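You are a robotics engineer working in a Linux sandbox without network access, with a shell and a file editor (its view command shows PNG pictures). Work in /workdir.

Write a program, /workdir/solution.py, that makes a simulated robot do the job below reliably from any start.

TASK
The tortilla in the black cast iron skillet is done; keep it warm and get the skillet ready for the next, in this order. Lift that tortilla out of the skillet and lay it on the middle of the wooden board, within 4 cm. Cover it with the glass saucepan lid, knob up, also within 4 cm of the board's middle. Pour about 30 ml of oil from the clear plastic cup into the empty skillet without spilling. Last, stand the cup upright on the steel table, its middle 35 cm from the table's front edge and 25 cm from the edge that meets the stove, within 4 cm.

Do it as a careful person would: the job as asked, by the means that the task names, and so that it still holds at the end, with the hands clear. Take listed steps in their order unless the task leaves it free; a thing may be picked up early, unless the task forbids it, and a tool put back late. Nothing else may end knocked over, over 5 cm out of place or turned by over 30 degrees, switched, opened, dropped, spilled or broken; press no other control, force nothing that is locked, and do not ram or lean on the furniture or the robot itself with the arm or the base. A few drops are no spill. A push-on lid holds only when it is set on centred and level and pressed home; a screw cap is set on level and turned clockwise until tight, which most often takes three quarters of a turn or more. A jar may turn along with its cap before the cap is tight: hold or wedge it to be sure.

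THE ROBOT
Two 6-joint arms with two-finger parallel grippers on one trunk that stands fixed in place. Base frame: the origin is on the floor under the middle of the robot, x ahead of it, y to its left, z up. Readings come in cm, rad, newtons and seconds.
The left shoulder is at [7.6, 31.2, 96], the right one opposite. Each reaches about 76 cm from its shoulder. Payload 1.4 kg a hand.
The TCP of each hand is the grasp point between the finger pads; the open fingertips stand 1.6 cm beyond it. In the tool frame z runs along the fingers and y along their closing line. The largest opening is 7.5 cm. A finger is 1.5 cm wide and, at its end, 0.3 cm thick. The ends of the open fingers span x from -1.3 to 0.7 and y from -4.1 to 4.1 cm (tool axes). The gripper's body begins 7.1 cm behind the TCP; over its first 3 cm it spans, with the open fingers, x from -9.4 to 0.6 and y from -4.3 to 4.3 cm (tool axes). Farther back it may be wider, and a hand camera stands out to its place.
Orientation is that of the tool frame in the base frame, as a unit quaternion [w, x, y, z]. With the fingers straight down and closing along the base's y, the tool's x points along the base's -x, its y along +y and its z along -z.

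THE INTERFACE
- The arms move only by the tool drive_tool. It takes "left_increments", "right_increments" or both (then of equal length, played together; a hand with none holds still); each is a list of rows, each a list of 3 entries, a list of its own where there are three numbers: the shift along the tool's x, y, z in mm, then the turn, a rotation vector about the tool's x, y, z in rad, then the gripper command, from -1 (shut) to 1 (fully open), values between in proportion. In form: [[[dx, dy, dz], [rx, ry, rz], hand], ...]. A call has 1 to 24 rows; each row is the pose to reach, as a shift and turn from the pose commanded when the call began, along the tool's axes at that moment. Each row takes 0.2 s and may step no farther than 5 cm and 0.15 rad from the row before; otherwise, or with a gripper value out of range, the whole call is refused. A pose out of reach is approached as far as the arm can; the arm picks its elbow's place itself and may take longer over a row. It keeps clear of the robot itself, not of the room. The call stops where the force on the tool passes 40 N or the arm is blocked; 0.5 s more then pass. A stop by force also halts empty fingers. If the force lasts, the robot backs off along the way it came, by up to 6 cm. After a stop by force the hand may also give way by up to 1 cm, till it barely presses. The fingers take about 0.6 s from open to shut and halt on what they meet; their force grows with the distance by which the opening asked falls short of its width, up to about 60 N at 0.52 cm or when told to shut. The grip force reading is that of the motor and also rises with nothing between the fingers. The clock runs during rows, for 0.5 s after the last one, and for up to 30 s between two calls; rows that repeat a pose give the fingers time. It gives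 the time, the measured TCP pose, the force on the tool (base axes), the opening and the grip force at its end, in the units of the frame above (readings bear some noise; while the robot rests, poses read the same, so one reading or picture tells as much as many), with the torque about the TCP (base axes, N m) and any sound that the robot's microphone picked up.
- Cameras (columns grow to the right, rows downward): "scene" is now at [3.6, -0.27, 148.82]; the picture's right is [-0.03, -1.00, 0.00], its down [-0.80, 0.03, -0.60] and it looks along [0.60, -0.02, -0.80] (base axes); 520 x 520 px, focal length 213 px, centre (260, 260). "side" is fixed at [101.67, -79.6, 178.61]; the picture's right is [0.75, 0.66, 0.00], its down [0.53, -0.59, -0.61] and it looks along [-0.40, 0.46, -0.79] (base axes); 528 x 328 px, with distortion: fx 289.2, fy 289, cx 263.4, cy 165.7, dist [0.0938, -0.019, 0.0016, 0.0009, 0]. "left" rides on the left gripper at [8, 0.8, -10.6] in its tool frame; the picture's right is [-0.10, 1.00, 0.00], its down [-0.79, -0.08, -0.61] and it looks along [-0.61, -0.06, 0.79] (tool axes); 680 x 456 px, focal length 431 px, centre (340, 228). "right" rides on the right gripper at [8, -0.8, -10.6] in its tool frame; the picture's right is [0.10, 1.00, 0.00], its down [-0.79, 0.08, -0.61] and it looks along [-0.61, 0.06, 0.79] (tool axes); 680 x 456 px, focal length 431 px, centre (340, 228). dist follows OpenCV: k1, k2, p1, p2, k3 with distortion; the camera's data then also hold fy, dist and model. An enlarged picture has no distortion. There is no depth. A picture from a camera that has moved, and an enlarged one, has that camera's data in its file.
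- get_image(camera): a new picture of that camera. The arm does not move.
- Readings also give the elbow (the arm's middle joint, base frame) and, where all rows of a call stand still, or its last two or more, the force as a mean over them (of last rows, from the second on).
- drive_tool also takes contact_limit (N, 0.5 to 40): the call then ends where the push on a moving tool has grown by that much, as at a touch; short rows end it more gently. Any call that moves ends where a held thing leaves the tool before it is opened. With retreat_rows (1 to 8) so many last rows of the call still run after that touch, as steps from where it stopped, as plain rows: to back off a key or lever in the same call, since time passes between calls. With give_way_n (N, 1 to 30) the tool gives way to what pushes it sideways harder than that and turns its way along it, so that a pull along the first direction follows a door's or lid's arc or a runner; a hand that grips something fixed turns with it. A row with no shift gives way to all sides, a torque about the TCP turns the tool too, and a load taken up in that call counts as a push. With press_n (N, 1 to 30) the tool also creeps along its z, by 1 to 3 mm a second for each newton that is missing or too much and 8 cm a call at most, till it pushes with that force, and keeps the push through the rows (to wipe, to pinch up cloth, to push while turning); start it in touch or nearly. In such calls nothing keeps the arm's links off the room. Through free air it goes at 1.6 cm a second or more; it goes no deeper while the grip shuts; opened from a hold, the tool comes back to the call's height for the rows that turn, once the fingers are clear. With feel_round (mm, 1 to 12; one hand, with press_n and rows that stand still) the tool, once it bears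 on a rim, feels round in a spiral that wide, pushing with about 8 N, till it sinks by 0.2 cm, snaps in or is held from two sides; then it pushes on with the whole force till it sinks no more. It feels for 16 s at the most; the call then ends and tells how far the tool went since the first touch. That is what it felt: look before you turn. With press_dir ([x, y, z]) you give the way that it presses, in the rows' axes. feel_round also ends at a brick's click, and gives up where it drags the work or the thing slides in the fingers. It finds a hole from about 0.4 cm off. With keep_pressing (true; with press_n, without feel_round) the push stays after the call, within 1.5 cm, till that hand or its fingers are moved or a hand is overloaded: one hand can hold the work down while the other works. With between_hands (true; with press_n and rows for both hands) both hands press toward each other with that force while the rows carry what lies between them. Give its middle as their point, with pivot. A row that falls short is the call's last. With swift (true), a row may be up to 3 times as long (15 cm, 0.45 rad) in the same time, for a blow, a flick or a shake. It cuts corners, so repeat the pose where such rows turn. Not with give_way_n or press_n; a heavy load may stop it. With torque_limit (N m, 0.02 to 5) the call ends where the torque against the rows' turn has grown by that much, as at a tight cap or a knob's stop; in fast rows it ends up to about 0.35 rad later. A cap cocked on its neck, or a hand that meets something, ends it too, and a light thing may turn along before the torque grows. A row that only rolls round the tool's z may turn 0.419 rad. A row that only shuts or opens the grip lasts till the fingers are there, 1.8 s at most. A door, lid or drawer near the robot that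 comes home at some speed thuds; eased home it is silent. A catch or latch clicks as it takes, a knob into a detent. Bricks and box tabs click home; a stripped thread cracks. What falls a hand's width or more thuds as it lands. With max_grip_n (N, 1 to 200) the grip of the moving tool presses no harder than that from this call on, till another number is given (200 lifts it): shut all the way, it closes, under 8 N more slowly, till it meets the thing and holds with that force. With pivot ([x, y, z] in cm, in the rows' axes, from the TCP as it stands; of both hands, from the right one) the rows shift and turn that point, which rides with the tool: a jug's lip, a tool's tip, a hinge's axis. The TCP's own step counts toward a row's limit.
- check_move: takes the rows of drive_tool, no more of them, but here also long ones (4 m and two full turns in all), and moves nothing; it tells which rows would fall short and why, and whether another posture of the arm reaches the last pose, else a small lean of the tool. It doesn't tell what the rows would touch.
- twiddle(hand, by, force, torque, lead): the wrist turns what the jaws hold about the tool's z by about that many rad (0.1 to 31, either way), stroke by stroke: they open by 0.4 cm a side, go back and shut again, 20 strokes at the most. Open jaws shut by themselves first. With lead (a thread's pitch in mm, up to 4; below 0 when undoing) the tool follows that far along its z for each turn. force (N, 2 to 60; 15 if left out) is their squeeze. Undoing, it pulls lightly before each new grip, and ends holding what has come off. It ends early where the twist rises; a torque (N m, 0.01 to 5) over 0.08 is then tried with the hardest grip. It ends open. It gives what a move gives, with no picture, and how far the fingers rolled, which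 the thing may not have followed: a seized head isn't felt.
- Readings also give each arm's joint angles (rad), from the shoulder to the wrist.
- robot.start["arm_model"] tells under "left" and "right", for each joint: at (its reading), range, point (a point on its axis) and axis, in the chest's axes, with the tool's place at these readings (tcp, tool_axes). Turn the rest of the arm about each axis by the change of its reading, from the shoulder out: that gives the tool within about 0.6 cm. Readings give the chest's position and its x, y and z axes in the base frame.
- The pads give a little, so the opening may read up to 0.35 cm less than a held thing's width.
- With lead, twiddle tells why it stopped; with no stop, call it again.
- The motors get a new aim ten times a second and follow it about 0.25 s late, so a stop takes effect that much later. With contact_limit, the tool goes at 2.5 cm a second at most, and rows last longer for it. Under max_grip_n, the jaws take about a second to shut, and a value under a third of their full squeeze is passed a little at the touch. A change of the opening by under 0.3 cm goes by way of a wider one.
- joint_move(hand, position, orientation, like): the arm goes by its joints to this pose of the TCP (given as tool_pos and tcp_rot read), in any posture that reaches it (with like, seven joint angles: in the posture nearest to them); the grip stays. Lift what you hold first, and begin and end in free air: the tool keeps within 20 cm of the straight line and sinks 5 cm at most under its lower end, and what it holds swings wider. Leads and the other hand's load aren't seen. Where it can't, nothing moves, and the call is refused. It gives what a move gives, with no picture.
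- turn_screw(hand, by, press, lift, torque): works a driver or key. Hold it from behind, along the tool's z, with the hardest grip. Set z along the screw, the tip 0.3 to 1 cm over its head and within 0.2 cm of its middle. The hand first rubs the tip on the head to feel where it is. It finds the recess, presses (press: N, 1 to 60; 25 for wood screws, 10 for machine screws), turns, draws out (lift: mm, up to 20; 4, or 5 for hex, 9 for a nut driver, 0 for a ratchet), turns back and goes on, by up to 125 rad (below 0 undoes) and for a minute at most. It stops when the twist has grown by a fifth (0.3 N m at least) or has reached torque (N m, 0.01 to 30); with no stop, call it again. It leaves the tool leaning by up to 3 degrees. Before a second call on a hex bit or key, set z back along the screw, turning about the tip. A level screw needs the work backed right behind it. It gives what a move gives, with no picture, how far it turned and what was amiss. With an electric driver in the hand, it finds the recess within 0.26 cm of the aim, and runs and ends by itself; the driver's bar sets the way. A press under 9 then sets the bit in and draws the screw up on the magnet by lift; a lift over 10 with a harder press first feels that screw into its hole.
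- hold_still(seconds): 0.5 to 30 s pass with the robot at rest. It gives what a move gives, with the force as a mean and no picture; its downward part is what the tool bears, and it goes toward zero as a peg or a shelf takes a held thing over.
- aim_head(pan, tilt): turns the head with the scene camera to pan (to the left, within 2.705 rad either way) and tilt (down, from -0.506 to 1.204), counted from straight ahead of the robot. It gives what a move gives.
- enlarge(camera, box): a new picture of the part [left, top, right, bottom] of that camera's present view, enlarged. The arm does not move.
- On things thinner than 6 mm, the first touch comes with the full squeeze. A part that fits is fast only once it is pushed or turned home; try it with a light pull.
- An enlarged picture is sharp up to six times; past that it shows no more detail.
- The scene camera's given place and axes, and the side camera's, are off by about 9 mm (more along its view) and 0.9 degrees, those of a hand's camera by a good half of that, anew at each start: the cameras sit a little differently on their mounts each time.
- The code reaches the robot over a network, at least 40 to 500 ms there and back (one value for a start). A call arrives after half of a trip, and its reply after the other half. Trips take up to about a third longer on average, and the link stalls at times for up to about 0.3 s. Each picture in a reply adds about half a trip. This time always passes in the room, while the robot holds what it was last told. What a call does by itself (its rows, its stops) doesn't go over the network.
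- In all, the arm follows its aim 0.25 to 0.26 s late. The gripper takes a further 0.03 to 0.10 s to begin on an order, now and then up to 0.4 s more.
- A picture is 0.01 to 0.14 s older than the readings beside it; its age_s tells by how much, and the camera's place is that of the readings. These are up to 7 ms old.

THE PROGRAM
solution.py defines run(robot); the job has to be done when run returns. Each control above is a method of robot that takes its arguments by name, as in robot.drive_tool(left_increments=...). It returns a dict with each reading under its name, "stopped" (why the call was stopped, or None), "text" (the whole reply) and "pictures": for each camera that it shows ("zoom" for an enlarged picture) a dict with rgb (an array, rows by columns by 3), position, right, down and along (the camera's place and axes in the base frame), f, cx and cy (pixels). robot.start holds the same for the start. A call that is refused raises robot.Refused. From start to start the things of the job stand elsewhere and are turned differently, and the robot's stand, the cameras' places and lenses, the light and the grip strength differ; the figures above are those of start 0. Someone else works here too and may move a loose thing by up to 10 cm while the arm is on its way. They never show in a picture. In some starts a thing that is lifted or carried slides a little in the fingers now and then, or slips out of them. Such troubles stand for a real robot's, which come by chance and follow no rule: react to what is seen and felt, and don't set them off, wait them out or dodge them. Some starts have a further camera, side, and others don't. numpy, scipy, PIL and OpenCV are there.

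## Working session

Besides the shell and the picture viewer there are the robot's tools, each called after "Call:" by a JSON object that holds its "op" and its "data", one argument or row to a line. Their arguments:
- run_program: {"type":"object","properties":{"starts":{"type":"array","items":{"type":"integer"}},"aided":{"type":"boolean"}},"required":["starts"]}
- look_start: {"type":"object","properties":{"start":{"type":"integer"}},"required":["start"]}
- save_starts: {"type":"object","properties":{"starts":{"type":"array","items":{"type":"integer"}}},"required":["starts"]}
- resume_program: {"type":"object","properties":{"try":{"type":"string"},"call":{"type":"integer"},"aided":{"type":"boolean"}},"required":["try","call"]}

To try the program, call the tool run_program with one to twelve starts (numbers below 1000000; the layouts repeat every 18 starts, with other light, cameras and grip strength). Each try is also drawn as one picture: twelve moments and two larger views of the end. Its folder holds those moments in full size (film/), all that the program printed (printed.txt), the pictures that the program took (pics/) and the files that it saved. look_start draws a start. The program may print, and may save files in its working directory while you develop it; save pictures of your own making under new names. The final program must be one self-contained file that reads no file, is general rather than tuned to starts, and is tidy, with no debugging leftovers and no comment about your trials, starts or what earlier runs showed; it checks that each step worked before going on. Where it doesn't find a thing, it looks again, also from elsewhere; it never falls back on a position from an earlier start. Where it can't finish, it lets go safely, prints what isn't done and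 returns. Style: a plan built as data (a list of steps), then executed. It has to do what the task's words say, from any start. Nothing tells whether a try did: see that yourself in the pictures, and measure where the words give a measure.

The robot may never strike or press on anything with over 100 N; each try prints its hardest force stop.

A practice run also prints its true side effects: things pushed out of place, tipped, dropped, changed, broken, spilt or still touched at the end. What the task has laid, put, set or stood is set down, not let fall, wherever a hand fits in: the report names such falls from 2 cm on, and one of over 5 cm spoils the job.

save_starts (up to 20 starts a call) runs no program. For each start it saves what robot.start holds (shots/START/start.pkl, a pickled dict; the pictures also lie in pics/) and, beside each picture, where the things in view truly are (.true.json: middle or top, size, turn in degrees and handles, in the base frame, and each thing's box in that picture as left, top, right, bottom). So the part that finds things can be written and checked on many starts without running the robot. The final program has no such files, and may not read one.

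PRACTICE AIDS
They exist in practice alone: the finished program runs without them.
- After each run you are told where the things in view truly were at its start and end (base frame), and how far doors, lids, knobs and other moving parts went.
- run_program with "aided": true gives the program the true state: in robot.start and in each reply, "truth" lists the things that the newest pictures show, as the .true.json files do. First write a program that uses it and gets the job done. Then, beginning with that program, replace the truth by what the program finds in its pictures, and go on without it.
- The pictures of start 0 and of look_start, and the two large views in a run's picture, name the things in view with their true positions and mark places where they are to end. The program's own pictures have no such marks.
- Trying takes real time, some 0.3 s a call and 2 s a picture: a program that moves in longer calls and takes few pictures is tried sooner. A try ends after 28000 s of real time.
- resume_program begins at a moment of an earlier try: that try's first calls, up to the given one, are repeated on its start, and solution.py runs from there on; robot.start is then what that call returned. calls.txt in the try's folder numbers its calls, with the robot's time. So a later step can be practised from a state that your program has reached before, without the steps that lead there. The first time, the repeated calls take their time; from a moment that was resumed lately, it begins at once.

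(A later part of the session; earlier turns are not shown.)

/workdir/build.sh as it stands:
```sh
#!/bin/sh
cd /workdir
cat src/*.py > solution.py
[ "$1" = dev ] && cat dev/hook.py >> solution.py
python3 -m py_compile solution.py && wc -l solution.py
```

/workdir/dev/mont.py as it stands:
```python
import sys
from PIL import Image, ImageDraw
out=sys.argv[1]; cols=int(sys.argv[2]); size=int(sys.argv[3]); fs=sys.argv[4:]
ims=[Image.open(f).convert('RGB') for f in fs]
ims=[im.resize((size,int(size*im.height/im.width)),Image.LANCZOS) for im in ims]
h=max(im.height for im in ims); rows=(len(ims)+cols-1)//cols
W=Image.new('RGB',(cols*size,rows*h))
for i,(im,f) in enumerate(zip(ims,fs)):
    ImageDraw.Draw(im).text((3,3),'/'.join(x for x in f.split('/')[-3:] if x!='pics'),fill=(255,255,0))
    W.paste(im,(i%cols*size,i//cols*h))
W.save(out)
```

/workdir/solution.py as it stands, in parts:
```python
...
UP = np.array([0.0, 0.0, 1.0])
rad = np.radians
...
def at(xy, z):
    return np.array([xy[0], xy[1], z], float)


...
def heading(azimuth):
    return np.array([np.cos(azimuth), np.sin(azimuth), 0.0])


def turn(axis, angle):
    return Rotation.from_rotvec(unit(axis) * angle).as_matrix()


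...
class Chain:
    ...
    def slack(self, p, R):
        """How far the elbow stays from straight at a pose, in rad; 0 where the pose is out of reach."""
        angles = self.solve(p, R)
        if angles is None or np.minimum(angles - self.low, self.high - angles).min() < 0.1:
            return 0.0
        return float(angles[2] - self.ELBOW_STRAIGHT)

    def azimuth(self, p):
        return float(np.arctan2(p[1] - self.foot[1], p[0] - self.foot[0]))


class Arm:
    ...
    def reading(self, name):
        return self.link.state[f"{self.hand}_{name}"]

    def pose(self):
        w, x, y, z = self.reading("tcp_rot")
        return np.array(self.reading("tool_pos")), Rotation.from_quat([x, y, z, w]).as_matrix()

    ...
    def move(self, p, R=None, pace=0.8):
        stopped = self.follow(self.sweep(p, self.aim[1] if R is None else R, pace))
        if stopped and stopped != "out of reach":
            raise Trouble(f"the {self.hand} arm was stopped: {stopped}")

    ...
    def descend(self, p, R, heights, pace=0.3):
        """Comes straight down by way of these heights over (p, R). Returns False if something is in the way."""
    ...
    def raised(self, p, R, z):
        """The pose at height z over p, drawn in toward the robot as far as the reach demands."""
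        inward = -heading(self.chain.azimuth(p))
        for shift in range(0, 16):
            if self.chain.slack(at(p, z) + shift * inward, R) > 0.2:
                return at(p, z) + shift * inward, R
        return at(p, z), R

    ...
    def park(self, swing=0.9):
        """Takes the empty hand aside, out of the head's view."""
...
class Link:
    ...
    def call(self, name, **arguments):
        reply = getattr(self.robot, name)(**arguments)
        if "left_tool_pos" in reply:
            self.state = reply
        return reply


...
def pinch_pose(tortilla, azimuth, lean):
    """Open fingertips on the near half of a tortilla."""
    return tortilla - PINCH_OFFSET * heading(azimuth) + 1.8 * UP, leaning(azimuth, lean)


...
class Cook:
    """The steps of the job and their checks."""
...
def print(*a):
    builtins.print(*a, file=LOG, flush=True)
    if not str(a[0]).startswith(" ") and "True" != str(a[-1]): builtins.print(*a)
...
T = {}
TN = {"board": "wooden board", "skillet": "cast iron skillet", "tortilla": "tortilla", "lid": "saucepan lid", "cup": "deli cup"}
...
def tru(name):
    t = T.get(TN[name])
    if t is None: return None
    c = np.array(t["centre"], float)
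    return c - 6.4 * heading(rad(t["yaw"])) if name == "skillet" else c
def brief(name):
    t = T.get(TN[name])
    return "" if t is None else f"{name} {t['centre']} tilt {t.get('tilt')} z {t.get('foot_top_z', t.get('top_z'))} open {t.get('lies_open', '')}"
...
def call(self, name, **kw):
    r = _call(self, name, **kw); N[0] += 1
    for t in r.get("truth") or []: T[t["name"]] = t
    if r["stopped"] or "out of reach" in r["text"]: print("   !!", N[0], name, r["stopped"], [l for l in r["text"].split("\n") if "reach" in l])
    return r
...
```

```bash
cd /workdir && cat > dev/x1.py <<'EOF'
def keep(name,pic,**more):
    cv2.imwrite(name+'.png',pic['rgb'][...,::-1])
    d={k:(v.tolist() if hasattr(v,'tolist') else v) for k,v in pic.items() if k!='rgb'}; d['T']={k:T[k] for k in TN.values() if k in T}; d.update(more)
    json.dump(d,open(name+'.json','w'))
def run(robot):
    for t in robot.start.get("truth") or []: T[t["name"]] = t
    c=Cook(robot); a=c.right; L=c.link; a.park()
    t=at(tru('tortilla'),90.5); az=a.chain.azimuth(t)
    for lean in range(20,53,3):
        p,R=pinch_pose(t,az,rad(lean))
        if a.chain.slack(p+3*UP,R)>0.35: break
    print(' lean',lean)
    a.move(*a.raised(p,R,103)); keep('h0',L.call('get_image',camera='right')['pictures']['right'],pose=[x.tolist() for x in a.pose()])
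    a.descend(p,R,(3.5,2.5)); keep('h1',L.call('get_image',camera='right')['pictures']['right'],pose=[x.tolist() for x in a.pose()])
    u=heading(az); a.move(a.aim[0]-1.5*UP,pace=0.3)
    def rep(tag):
        q,Q=a.pose(); tip=q+1.6*Q[:,2]
        print(' ',tag,'roll %.2f'%np.degrees(np.arcsin(Q[2,1])),'tipz %.2f'%tip[2],'M %.2f'%(np.array(a.reading('moment'))@u),'Fz',a.reading('contact_force')[2],'pitch %.1f'%np.degrees(np.arccos(-Q[2,2])), (tip-t)[:2])
    rep('free')
    Rc=a.aim[1]
    def roll(d,n=4):
        nonlocal Rc
        rows=[[[0,0,0],(Rc.T@u*rad(d)*min(1,(k+1)/2)).tolist(),1.0] for k in range(n)]
        r=L.call('drive_tool',right_increments=rows,press_n=8,press_dir=(Rc.T@-UP).tolist(),pivot=[0,0,1.6]); Rc=turn(u,rad(d))@Rc; return r
    r=roll(0,12); rep('press'); print(' ',r['text'][:600].replace('\n',' / '))
    tot=0
    for d in [-2]*5+[2]*10+[-2]*10:
        roll(d); tot+=d; rep('cmd %d'%tot)
    print(' ',brief('tortilla'))
EOF
./build.sh dev; cat dev/x1.py >> solution.py
```

```text
1075 solution.py
```

Call:
{"op": "run_program", "data": {
  "starts": [113,120,0],
  "aided": true
}}

```text
start 113: the program ran to its end; ended at 54 s after 35 calls; force stops 0; side effects: tortilla is still touched; picture: runs/015_start113/film.png
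truly, at the start (base frame, cm): tortilla middle [59.0, -47.4, 90.6], its own corners [[64.2, -52.1, 90.6], [63.6, -42.2, 90.6], [53.7, -42.6, 90.6], [54.3, -52.6, 90.6]], 100% lying open; board top [49.0, -13.0, 92.2], turned -90.0 degrees; saucepan lid middle [47.5, 28.4, 92.9], turned 131.0 degrees; deli cup middle [72.7, -14.9, 93.8], turned -94.0 degrees; cast iron skillet middle [63.7, -51.9, 93.4], turned -41.0 degrees; steel table top [75.0, 43.1, 90.0], turned -90.0 degrees; wooden board middle [49.0, -13.0, 91.1], turned -90.0 degrees; middle drawer middle [51.9, 43.2, 75.4], slid to 0.0 (shut 0.0, open 38.0); right drawer middle [51.9, -4.1, 75.4], slid to 0.0 (shut 0.0, open 38.0); hot plate knob middle [53.2, -49.0, 80.0], turned to 180.0 degrees (shut 0.0, open 180.0); cooler handle middle [65.7, 54.5, 100.0], turned to 112.0 degrees (shut 112.0, open 0.0)
truly, at the end (base frame, cm): tortilla middle [62.6, -48.4, 90.6], its own corners [[67.6, -53.3, 90.6], [67.4, -43.4, 90.6], [57.6, -43.4, 90.6], [57.7, -53.4, 90.6]], 100% lying open; board top [49.0, -13.0, 92.2], turned -90.0 degrees; saucepan lid middle [47.5, 28.4, 92.9], turned 131.0 degrees; deli cup middle [72.7, -14.9, 93.8], turned -94.0 degrees; cast iron skillet middle [63.7, -51.9, 93.4], turned -41.0 degrees; steel table top [75.0, 43.1, 90.0], turned -90.0 degrees; hot plate knob middle [53.2, -49.0, 80.0], turned to 180.0 degrees (shut 0.0, open 180.0); middle drawer middle [51.9, 43.2, 75.4], slid to 0.0 (shut 0.0, open 38.0); wooden board middle [49.0, -13.0, 91.1], turned -90.0 degrees; hot plate ring middle [87.2, -73.1, 89.2], turned -90.0 degrees; hot plate lid middle [87.2, -73.1, 89.3], turned -90.0 degrees; right drawer middle [51.9, -4.1, 75.4], slid to 0.0 (shut 0.0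, open 38.0); cooler handle middle [65.7, 54.5, 100.0], turned to 112.0 degrees (shut 112.0, open 0.0)
truly, parts that move: middle drawer slides from 0 (shut) to 380 (open) mm: 0 at the start, 0 to 0 on the way, 0 at the end; right drawer slides from 0 (shut) to 380 (open) mm: 0 at the start, 0 to 0 on the way, 0 at the end; hot plate knob turns from 0 (shut) to 180 (open) degrees: 180 at the start, 180 to 180 on the way, 180 at the end; cooler handle turns from 112 (shut) to 0 (open) degrees: 112 at the start, 112 to 112 on the way, 112 at the end

start 120: the program ran to its end; ended at 57 s after 35 calls; force stops 0; side effects: skillet is still touched; tortilla is still touched; picture: runs/015_start120/film.png
truly, at the start (base frame, cm): tortilla middle [63.5, -43.5, 90.6], its own corners [[56.5, -44.4, 90.6], [64.3, -50.4, 90.6], [70.5, -42.7, 90.6], [62.7, -36.6, 90.6]], 100% lying open; board top [44.0, -8.0, 92.2], turned -90.0 degrees; saucepan lid middle [39.1, 26.0, 92.9], turned -179.0 degrees; deli cup middle [70.4, -14.7, 93.8], turned 18.0 degrees; cast iron skillet middle [57.0, -44.0, 93.4], turned -172.0 degrees; steel table top [70.0, 48.1, 90.0], turned -90.0 degrees; hot plate knob middle [48.2, -44.0, 80.0], turned to 180.0 degrees (shut 0.0, open 180.0); wooden board middle [44.0, -8.0, 91.1], turned -90.0 degrees; middle drawer middle [46.9, 48.2, 75.4], slid to 0.0 (shut 0.0, open 38.0); cooler handle middle [60.7, 59.5, 100.0], turned to 112.0 degrees (shut 112.0, open 0.0); offset spatula middle [42.0, 74.9, 91.4], turned -90.0 degrees; right drawer middle [46.9, 0.9, 75.4], slid to 0.0 (shut 0.0, open 38.0)
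truly, at the end (base frame, cm): tortilla middle [66.3, -44.3, 90.6], its own corners [[59.5, -45.8, 90.6], [67.8, -51.0, 90.6], [73.2, -42.8, 90.6], [64.8, -37.5, 90.6]], 100% lying open; board top [44.0, -8.0, 92.2], turned -90.0 degrees; saucepan lid middle [39.1, 26.0, 92.9], turned -179.0 degrees; deli cup middle [70.4, -14.7, 93.8], turned 18.0 degrees; cast iron skillet middle [57.0, -44.0, 93.4], turned -172.0 degrees; steel table top [70.0, 48.1, 90.0], turned -90.0 degrees; hot plate knob middle [48.2, -44.0, 80.0], turned to 180.0 degrees (shut 0.0, open 180.0); hot plate ring middle [82.2, -68.1, 89.2], turned -90.0 degrees; hot plate lid middle [82.2, -68.1, 89.3], turned -90.0 degrees; middle drawer middle [46.9, 48.2, 75.4], slid to 0.0 (shut 0.0, open 38.0); cooler handle middle [60.7, 59.5, 100.0], turned to 112.0 degrees (shut 112.0, open 0.0); wooden board middle [44.0, -8.0, 91.1], turned -90.0 degrees; offset spatula middle [42.0, 74.9, 91.4], turned -90.0 degrees
truly, parts that move: hot plate knob turns from 0 (shut) to 180 (open) degrees: 180 at the start, 180 to 180 on the way, 180 at the end; middle drawer slides from 0 (shut) to 380 (open) mm: 0 at the start, 0 to 0 on the way, 0 at the end; cooler handle turns from 112 (shut) to 0 (open) degrees: 112 at the start, 112 to 112 on the way, 112 at the end; right drawer slides from 0 (shut) to 380 (open) mm: 0 at the start, 0 to 0 on the way, 0 at the end

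start 0: the program ran to its end; ended at 58 s after 35 calls; force stops 0; side effects: tortilla is still touched; picture: runs/015_start0/film.png
truly, at the start (base frame, cm): tortilla middle [56.0, -42.5, 90.6], its own corners [[59.5, -48.6, 90.6], [62.0, -39.1, 90.6], [52.5, -36.4, 90.6], [49.9, -46.0, 90.6]], 100% lying open; board top [44.0, -8.0, 92.2], turned -90.0 degrees; saucepan lid middle [44.1, 29.1, 92.9], turned 1.0 degrees; deli cup middle [68.1, -8.7, 93.8], turned 8.0 degrees; cast iron skillet middle [59.0, -48.3, 93.4], turned -59.0 degrees; steel table top [70.0, 48.1, 90.0], turned -90.0 degrees; hot plate knob middle [48.2, -44.0, 80.0], turned to 180.0 degrees (shut 0.0, open 180.0); wooden board middle [44.0, -8.0, 91.1], turned -90.0 degrees; middle drawer middle [46.9, 48.2, 75.4], slid to 0.0 (shut 0.0, open 38.0); cooler handle middle [60.7, 59.5, 100.0], turned to 112.0 degrees (shut 112.0, open 0.0); offset spatula middle [42.0, 74.9, 91.4], turned -90.0 degrees; right drawer middle [46.9, 0.9, 75.4], slid to 0.0 (shut 0.0, open 38.0)
truly, at the end (base frame, cm): tortilla middle [58.8, -43.2, 90.6], its own corners [[61.7, -49.6, 90.6], [65.1, -40.3, 90.6], [55.9, -36.7, 90.6], [52.4, -46.1, 90.6]], 100% lying open; board top [44.0, -8.0, 92.2], turned -90.0 degrees; saucepan lid middle [44.1, 29.1, 92.9], turned 1.0 degrees; deli cup middle [68.1, -8.7, 93.8], turned 8.0 degrees; cast iron skillet middle [59.0, -48.3, 93.4], turned -59.0 degrees; steel table top [70.0, 48.1, 90.0], turned -90.0 degrees; hot plate knob middle [48.2, -44.0, 80.0], turned to 180.0 degrees (shut 0.0, open 180.0); hot plate ring middle [82.2, -68.1, 89.2], turned -90.0 degrees; hot plate lid middle [82.2, -68.1, 89.3], turned -90.0 degrees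; wooden board middle [44.0, -8.0, 91.1], turned -90.0 degrees; middle drawer middle [46.9, 48.2, 75.4], slid to 0.0 (shut 0.0, open 38.0); cooler handle middle [60.7, 59.5, 100.0], turned to 112.0 degrees (shut 112.0, open 0.0); offset spatula middle [42.0, 74.9, 91.4], turned -90.0 degrees
truly, parts that move: hot plate knob turns from 0 (shut) to 180 (open) degrees: 180 at the start, 180 to 180 on the way, 180 at the end; middle drawer slides from 0 (shut) to 380 (open) mm: 0 at the start, 0 to 0 on the way, 0 at the end; cooler handle turns from 112 (shut) to 0 (open) degrees: 112 at the start, 112 to 112 on the way, 112 at the end; right drawer slides from 0 (shut) to 380 (open) mm: 0 at the start, 0 to 0 on the way, 0 at the end
```

```bash
cd /workdir && grep "^  [a-z]" runs/015_start113/log.txt | cut -c1-420 | head -4; paste <(grep "^  cmd\|^  press\|^  free" runs/015_start113/log.txt | cut -c1-50) <(grep "^  cmd\|^  press\|^  free" runs/015_start120/log.txt | cut -c1-50) <(grep "^  cmd\|^  press\|^  free" runs/015_start0/log.txt | cut -c1-50) | column -t; python3 dev/mont.py pics/a.png 3 600 runs/015_start*/h0.png runs/015_start*/h1.png
```

```text
  free roll 0.18 tipz 91.20 M 0.02 Fz 3.2 pitch 25.5 [-1.9   0.72]
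  press roll 0.35 tipz 90.89 M 0.16 Fz 6.5 pitch 29.9 [-0.7   0.44]
  time: 19.2 / left_tool_pos: [30.82, 30.17, 88.47] / left_tcp_rot: [0.006, 0.0, 1.0, 0.003] / left_contact_force: [0.8, 0.3, -0.2] / left_mean force: [-0.06, 0.06, -0.04] / left_moment: [0.01, 0.01, -0.01] / left_finger_gap: 7.51 / left_finger_force: 0.1 / left_joint angles: [-0.003, 0.138, 0.0, 2.065, 0.929, 1.576, -0.003] / left_elbow: [11.6, 30.01, 122.21] / right_tool_pos: [57.54, -46.72, 92.28] / right_tcp_rot:
  cmd -2 roll -0.79 tipz 90.92 M 0.26 Fz 7.7 pitch 31.3 [-0.24  0.43]bash: column: command not found
```

View /workdir/pics/a.png

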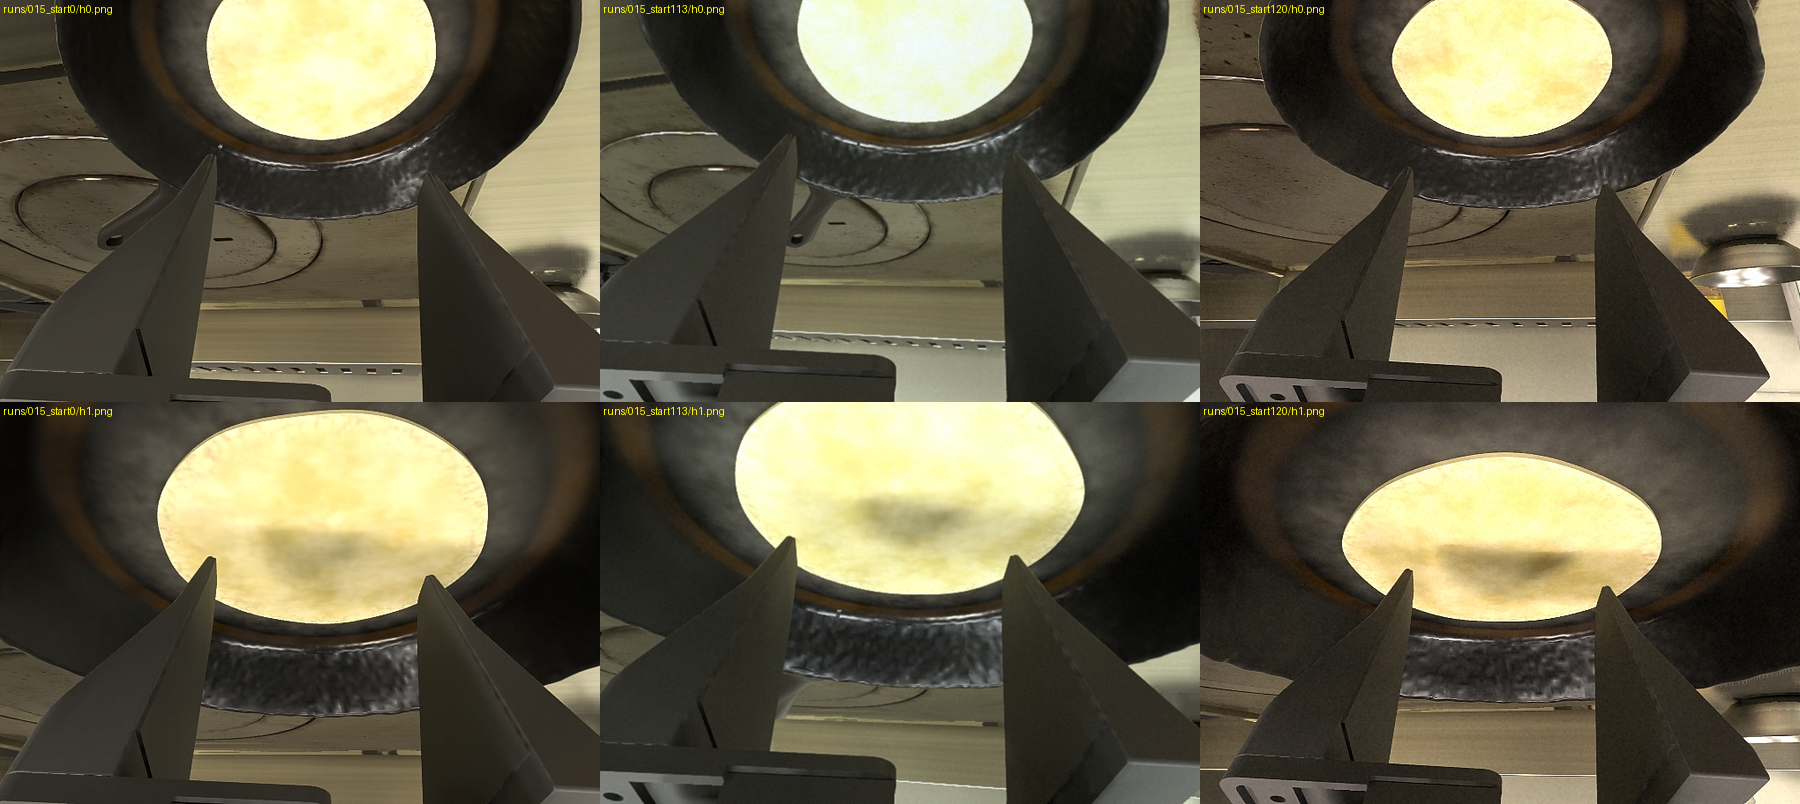

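```bash
cd /workdir && cat build.sh && cat src/10_geometry.py src/20_arm.py
```

```text
#!/bin/sh
cd /workdir
cat src/*.py > solution.py
[ "$1" = dev ] && cat dev/hook.py >> solution.py
python3 -m py_compile solution.py && wc -l solution.py
import cv2
import numpy as np
from scipy.ndimage import gaussian_filter
from scipy.optimize import least_squares, minimize
from scipy.spatial.transform import Rotation

UP = np.array([0.0, 0.0, 1.0])
rad = np.radians

OIL_WANTED = 30.0
CUP_FROM_FRONT, CUP_FROM_STOVE = 35.0, 25.0


class Trouble(Exception):
    """A step did not work out."""


# ---------------------------------------------------------------- geometry

def unit(v):
    v = np.asarray(v, float)
    return v / np.linalg.norm(v)


def at(xy, z):
    return np.array([xy[0], xy[1], z], float)


def apart(a, b):
    """Distance between two points, seen from above."""
    return float(np.hypot(a[0] - b[0], a[1] - b[1]))


def heading(azimuth):
    return np.array([np.cos(azimuth), np.sin(azimuth), 0.0])


def turn(axis, angle):
    return Rotation.from_rotvec(unit(axis) * angle).as_matrix()


def rotvec(matrix):
    return Rotation.from_matrix(matrix).as_rotvec()


def from_rotvec(vector):
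    return Rotation.from_rotvec(vector).as_matrix()


def leaning(azimuth, lean):
    """Tool axes with a level closing line and the fingers `lean` off the vertical, toward `azimuth`."""
    z = np.sin(lean) * heading(azimuth) - np.cos(lean) * UP
    y = heading(azimuth + np.pi / 2)
    return np.column_stack([np.cross(y, z), y, z])


# ---------------------------------------------------------------- the arms

class Chain:
    """Forward and inverse kinematics of one arm."""

    ELBOW_STRAIGHT = 0.25

    def __init__(self, model, chest):
        self.joints = [i for i, axis in enumerate(model["axis"]) if np.linalg.norm(axis) > 0.5]
        self.zero = np.array(model["at"])[self.joints]
        self.low, self.high = np.array(model["range"])[self.joints].T
        self.low[2] = self.ELBOW_STRAIGHT
        self.points = np.array(model["point"])[self.joints] + chest
        self.axes = np.array([unit(model["axis"][i]) for i in self.joints])
        self.tcp = np.array(model["tcp"]) + chest
        self.tool = Rotation.from_matrix(np.array(model["tool_axes"]).T).as_matrix()
        self.foot = self.points[0]

    def forward(self, angles):
        R, t, points, axes = np.eye(3), np.zeros(3), [], []
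        steps = from_rotvec(self.axes * (angles - self.zero)[:, None])
        for point, axis, step in zip(self.points, self.axes, steps):
            points.append(R @ point + t)
            axes.append(R @ axis)
            t = t + R @ (point - step @ point)
            R = R @ step
        return R @ self.tcp + t, R @ self.tool, np.array(points), np.array(axes)

    def solve(self, p, R):
        """Joint angles for a pose, or None if it is out of reach."""
        angles = np.array([self.axes[0, 2] * self.azimuth(p), 0.7, 1.2, 0.6, 1.57, 0.0])
        for _ in range(20):
            tcp, tool, points, axes = self.forward(angles)
            miss = np.r_[p - tcp, 20 * rotvec(R @ tool.T)]
            if np.linalg.norm(miss) < 0.05:
                return angles
            J = np.vstack([np.cross(axes, tcp - points).T, 20 * axes.T])
            step = J.T @ np.linalg.solve(J @ J.T + 0.3 * np.eye(6), miss)
            angles = np.clip(angles + step * min(1.0, 0.5 / np.abs(step).max()), self.low, self.high)
        return None

    def slack(self, p, R):
        """How far the elbow stays from straight at a pose, in rad; 0 where the pose is out of reach."""
        angles = self.solve(p, R)
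        if angles is None or np.minimum(angles - self.low, self.high - angles).min() < 0.1:
            return 0.0
        return float(angles[2] - self.ELBOW_STRAIGHT)

    def azimuth(self, p):
        return float(np.arctan2(p[1] - self.foot[1], p[0] - self.foot[0]))


class Arm:
    """One arm, driven in the base frame. `aim` is the pose that it has last been told."""

    TRAVEL_HEIGHT = 104.0

    def __init__(self, link, hand):
        self.link, self.hand = link, hand
        self.side = 1 if hand == "left" else -1
        self.chain = Chain(link.robot.start["arm_model"][hand], np.array(link.state["chest position"]))
        self.aim, self.aim_known = self.pose(), True
        self.grip = 1.0
        self.parked = False

    def reading(self, name):
        return self.link.state[f"{self.hand}_{name}"]

    def pose(self):
        w, x, y, z = self.reading("tcp_rot")
        return np.array(self.reading("tool_pos")), Rotation.from_quat([x, y, z, w]).as_matrix()

    def gap(self):
        return self.reading("finger_gap")

    def follow(self, poses, **options):
        """Runs through the poses, one a row. Returns why it stopped early, or None."""
        self.parked = False
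        for first in range(0, len(poses), 24):
            part = poses[first:first + 24]
            p0, R0 = self.aim
            rows = [[(10 * R0.T @ (p - p0)).tolist(), rotvec(R0.T @ R).tolist(), self.grip] for p, R in part]
            reply = self.link.call("drive_tool", **{f"{self.hand}_increments": rows}, **options)
            stopped = reply["stopped"] or ("out of reach" if "out of reach" in reply["text"] else None)
            self.aim = part[-1]
            if stopped or "press_n" in options:
                here = self.pose()[0]
                self.aim = here, min(part, key=lambda pose: np.linalg.norm(pose[0] - here))[1]
                self.aim_known = False
            if stopped:
                return stopped
        return None

    def retake_aim(self):
        """After a stop or a press the aim is only roughly known; in free air this gives it anew."""
        if self.aim_known:
            return
        p, R = self.pose()
        x, y, z, w = Rotation.from_matrix(R).as_quat()
        try:
            self.link.call("joint_move", hand=self.hand, position=p.tolist(), orientation=[w, x, y, z],
                           like=self.reading("joint angles"))
        except self.link.robot.Refused:
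            return
        self.aim, self.aim_known = (p, R), True

    def sweep(self, p, R, pace):
        """Poses from the aim to (p, R), swinging round the arm's foot and easing in and out."""
        foot, (p0, R0) = self.chain.foot, self.aim
        a0, a1 = self.chain.azimuth(p0), self.chain.azimuth(p)
        r0, r1 = apart(p0, foot), apart(p, foot)
        own = turn(UP, -a0) @ R0
        twist = rotvec(turn(UP, -a1) @ R @ own.T)
        length = np.linalg.norm([r1 - r0, (a1 - a0) * max(r0, r1), p[2] - p0[2]])
        angle = np.linalg.norm(twist) + abs(a1 - a0)
        count = max(2, int(np.ceil(1.6 * max(length / 4.5, angle / 0.14) / pace)))
        poses = []
        for s in (1 - np.cos(np.pi * np.arange(1, count + 1) / count)) / 2:
            a = a0 + s * (a1 - a0)
            place = at(foot + (r0 + s * (r1 - r0)) * heading(a), p0[2] + s * (p[2] - p0[2]))
            poses.append((place, turn(UP, a) @ from_rotvec(s * twist) @ own))
        return poses

    def move(self, p, R=None, pace=0.8):
        stopped = self.follow(self.sweep(p, self.aim[1] if R is None else R, pace))
        if stopped and stopped != "out of reach":
            raise Trouble(f"the {self.hand} arm was stopped: {stopped}")

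    def lead_to(self, p, R, pace):
        """Shifts the aim by what the tool lacks of (p, R), which keeps the lead that the soft joints need."""
        here, axes = self.pose()
        self.move(self.aim[0] + p - here, from_rotvec(0.8 * rotvec(R @ axes.T)) @ self.aim[1], pace)
        return p - self.pose()[0]

    def descend(self, p, R, heights, pace=0.3):
        """Comes straight down by way of these heights over (p, R). Returns False if something is in the way."""
        self.move(p + heights[0] * UP, R, pace=2 * pace)
        for height in heights[1:]:
            miss = self.lead_to(p + height * UP, R, pace)
            if miss[2] < -1.3:
                return False
        for _ in range(2):
            if np.linalg.norm(miss) > 0.35:
                miss = self.lead_to(p + heights[-1] * UP, R, pace)
        return np.linalg.norm(miss) < 1.2

    def raised(self, p, R, z):
        """The pose at height z over p, drawn in toward the robot as far as the reach demands."""
        inward = -heading(self.chain.azimuth(p))
        for shift in range(0, 16):
            if self.chain.slack(at(p, z) + shift * inward, R) > 0.2:
                return at(p, z) + shift * inward, R
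        return at(p, z), R

    def rise(self, z, pace=0.6):
        """Goes straight up at first, then on to height z."""
        start, R = self.pose()[0], self.aim[1]
        for _ in range(3):
            lacking = min(z, start[2] + 3.5) - self.pose()[0][2]
            if lacking > 1.0:
                self.move(self.aim[0] + lacking * UP, pace=pace / 2)
        self.retake_aim()
        if self.pose()[0][2] < z - 1.0:
            self.move(*self.raised(start, R, z), pace=pace)

    def fingers(self, opening, **options):
        """Opens to `opening` cm; 0 shuts with a full squeeze."""
        self.grip = float(np.clip(opening / 3.75 - 1, -1, 1))
        self.follow([self.aim] * 5, **options)

    def park(self, swing=0.9):
        """Takes the empty hand aside, out of the head's view."""
        if self.parked != swing:
            self.rise(self.TRAVEL_HEIGHT - 3, pace=0.8)
            azimuth = self.side * swing
            place = at(self.chain.foot + 27 * heading(azimuth), self.TRAVEL_HEIGHT + 1)
            self.move(place, leaning(azimuth, rad(20)))
            self.parked = swing
```

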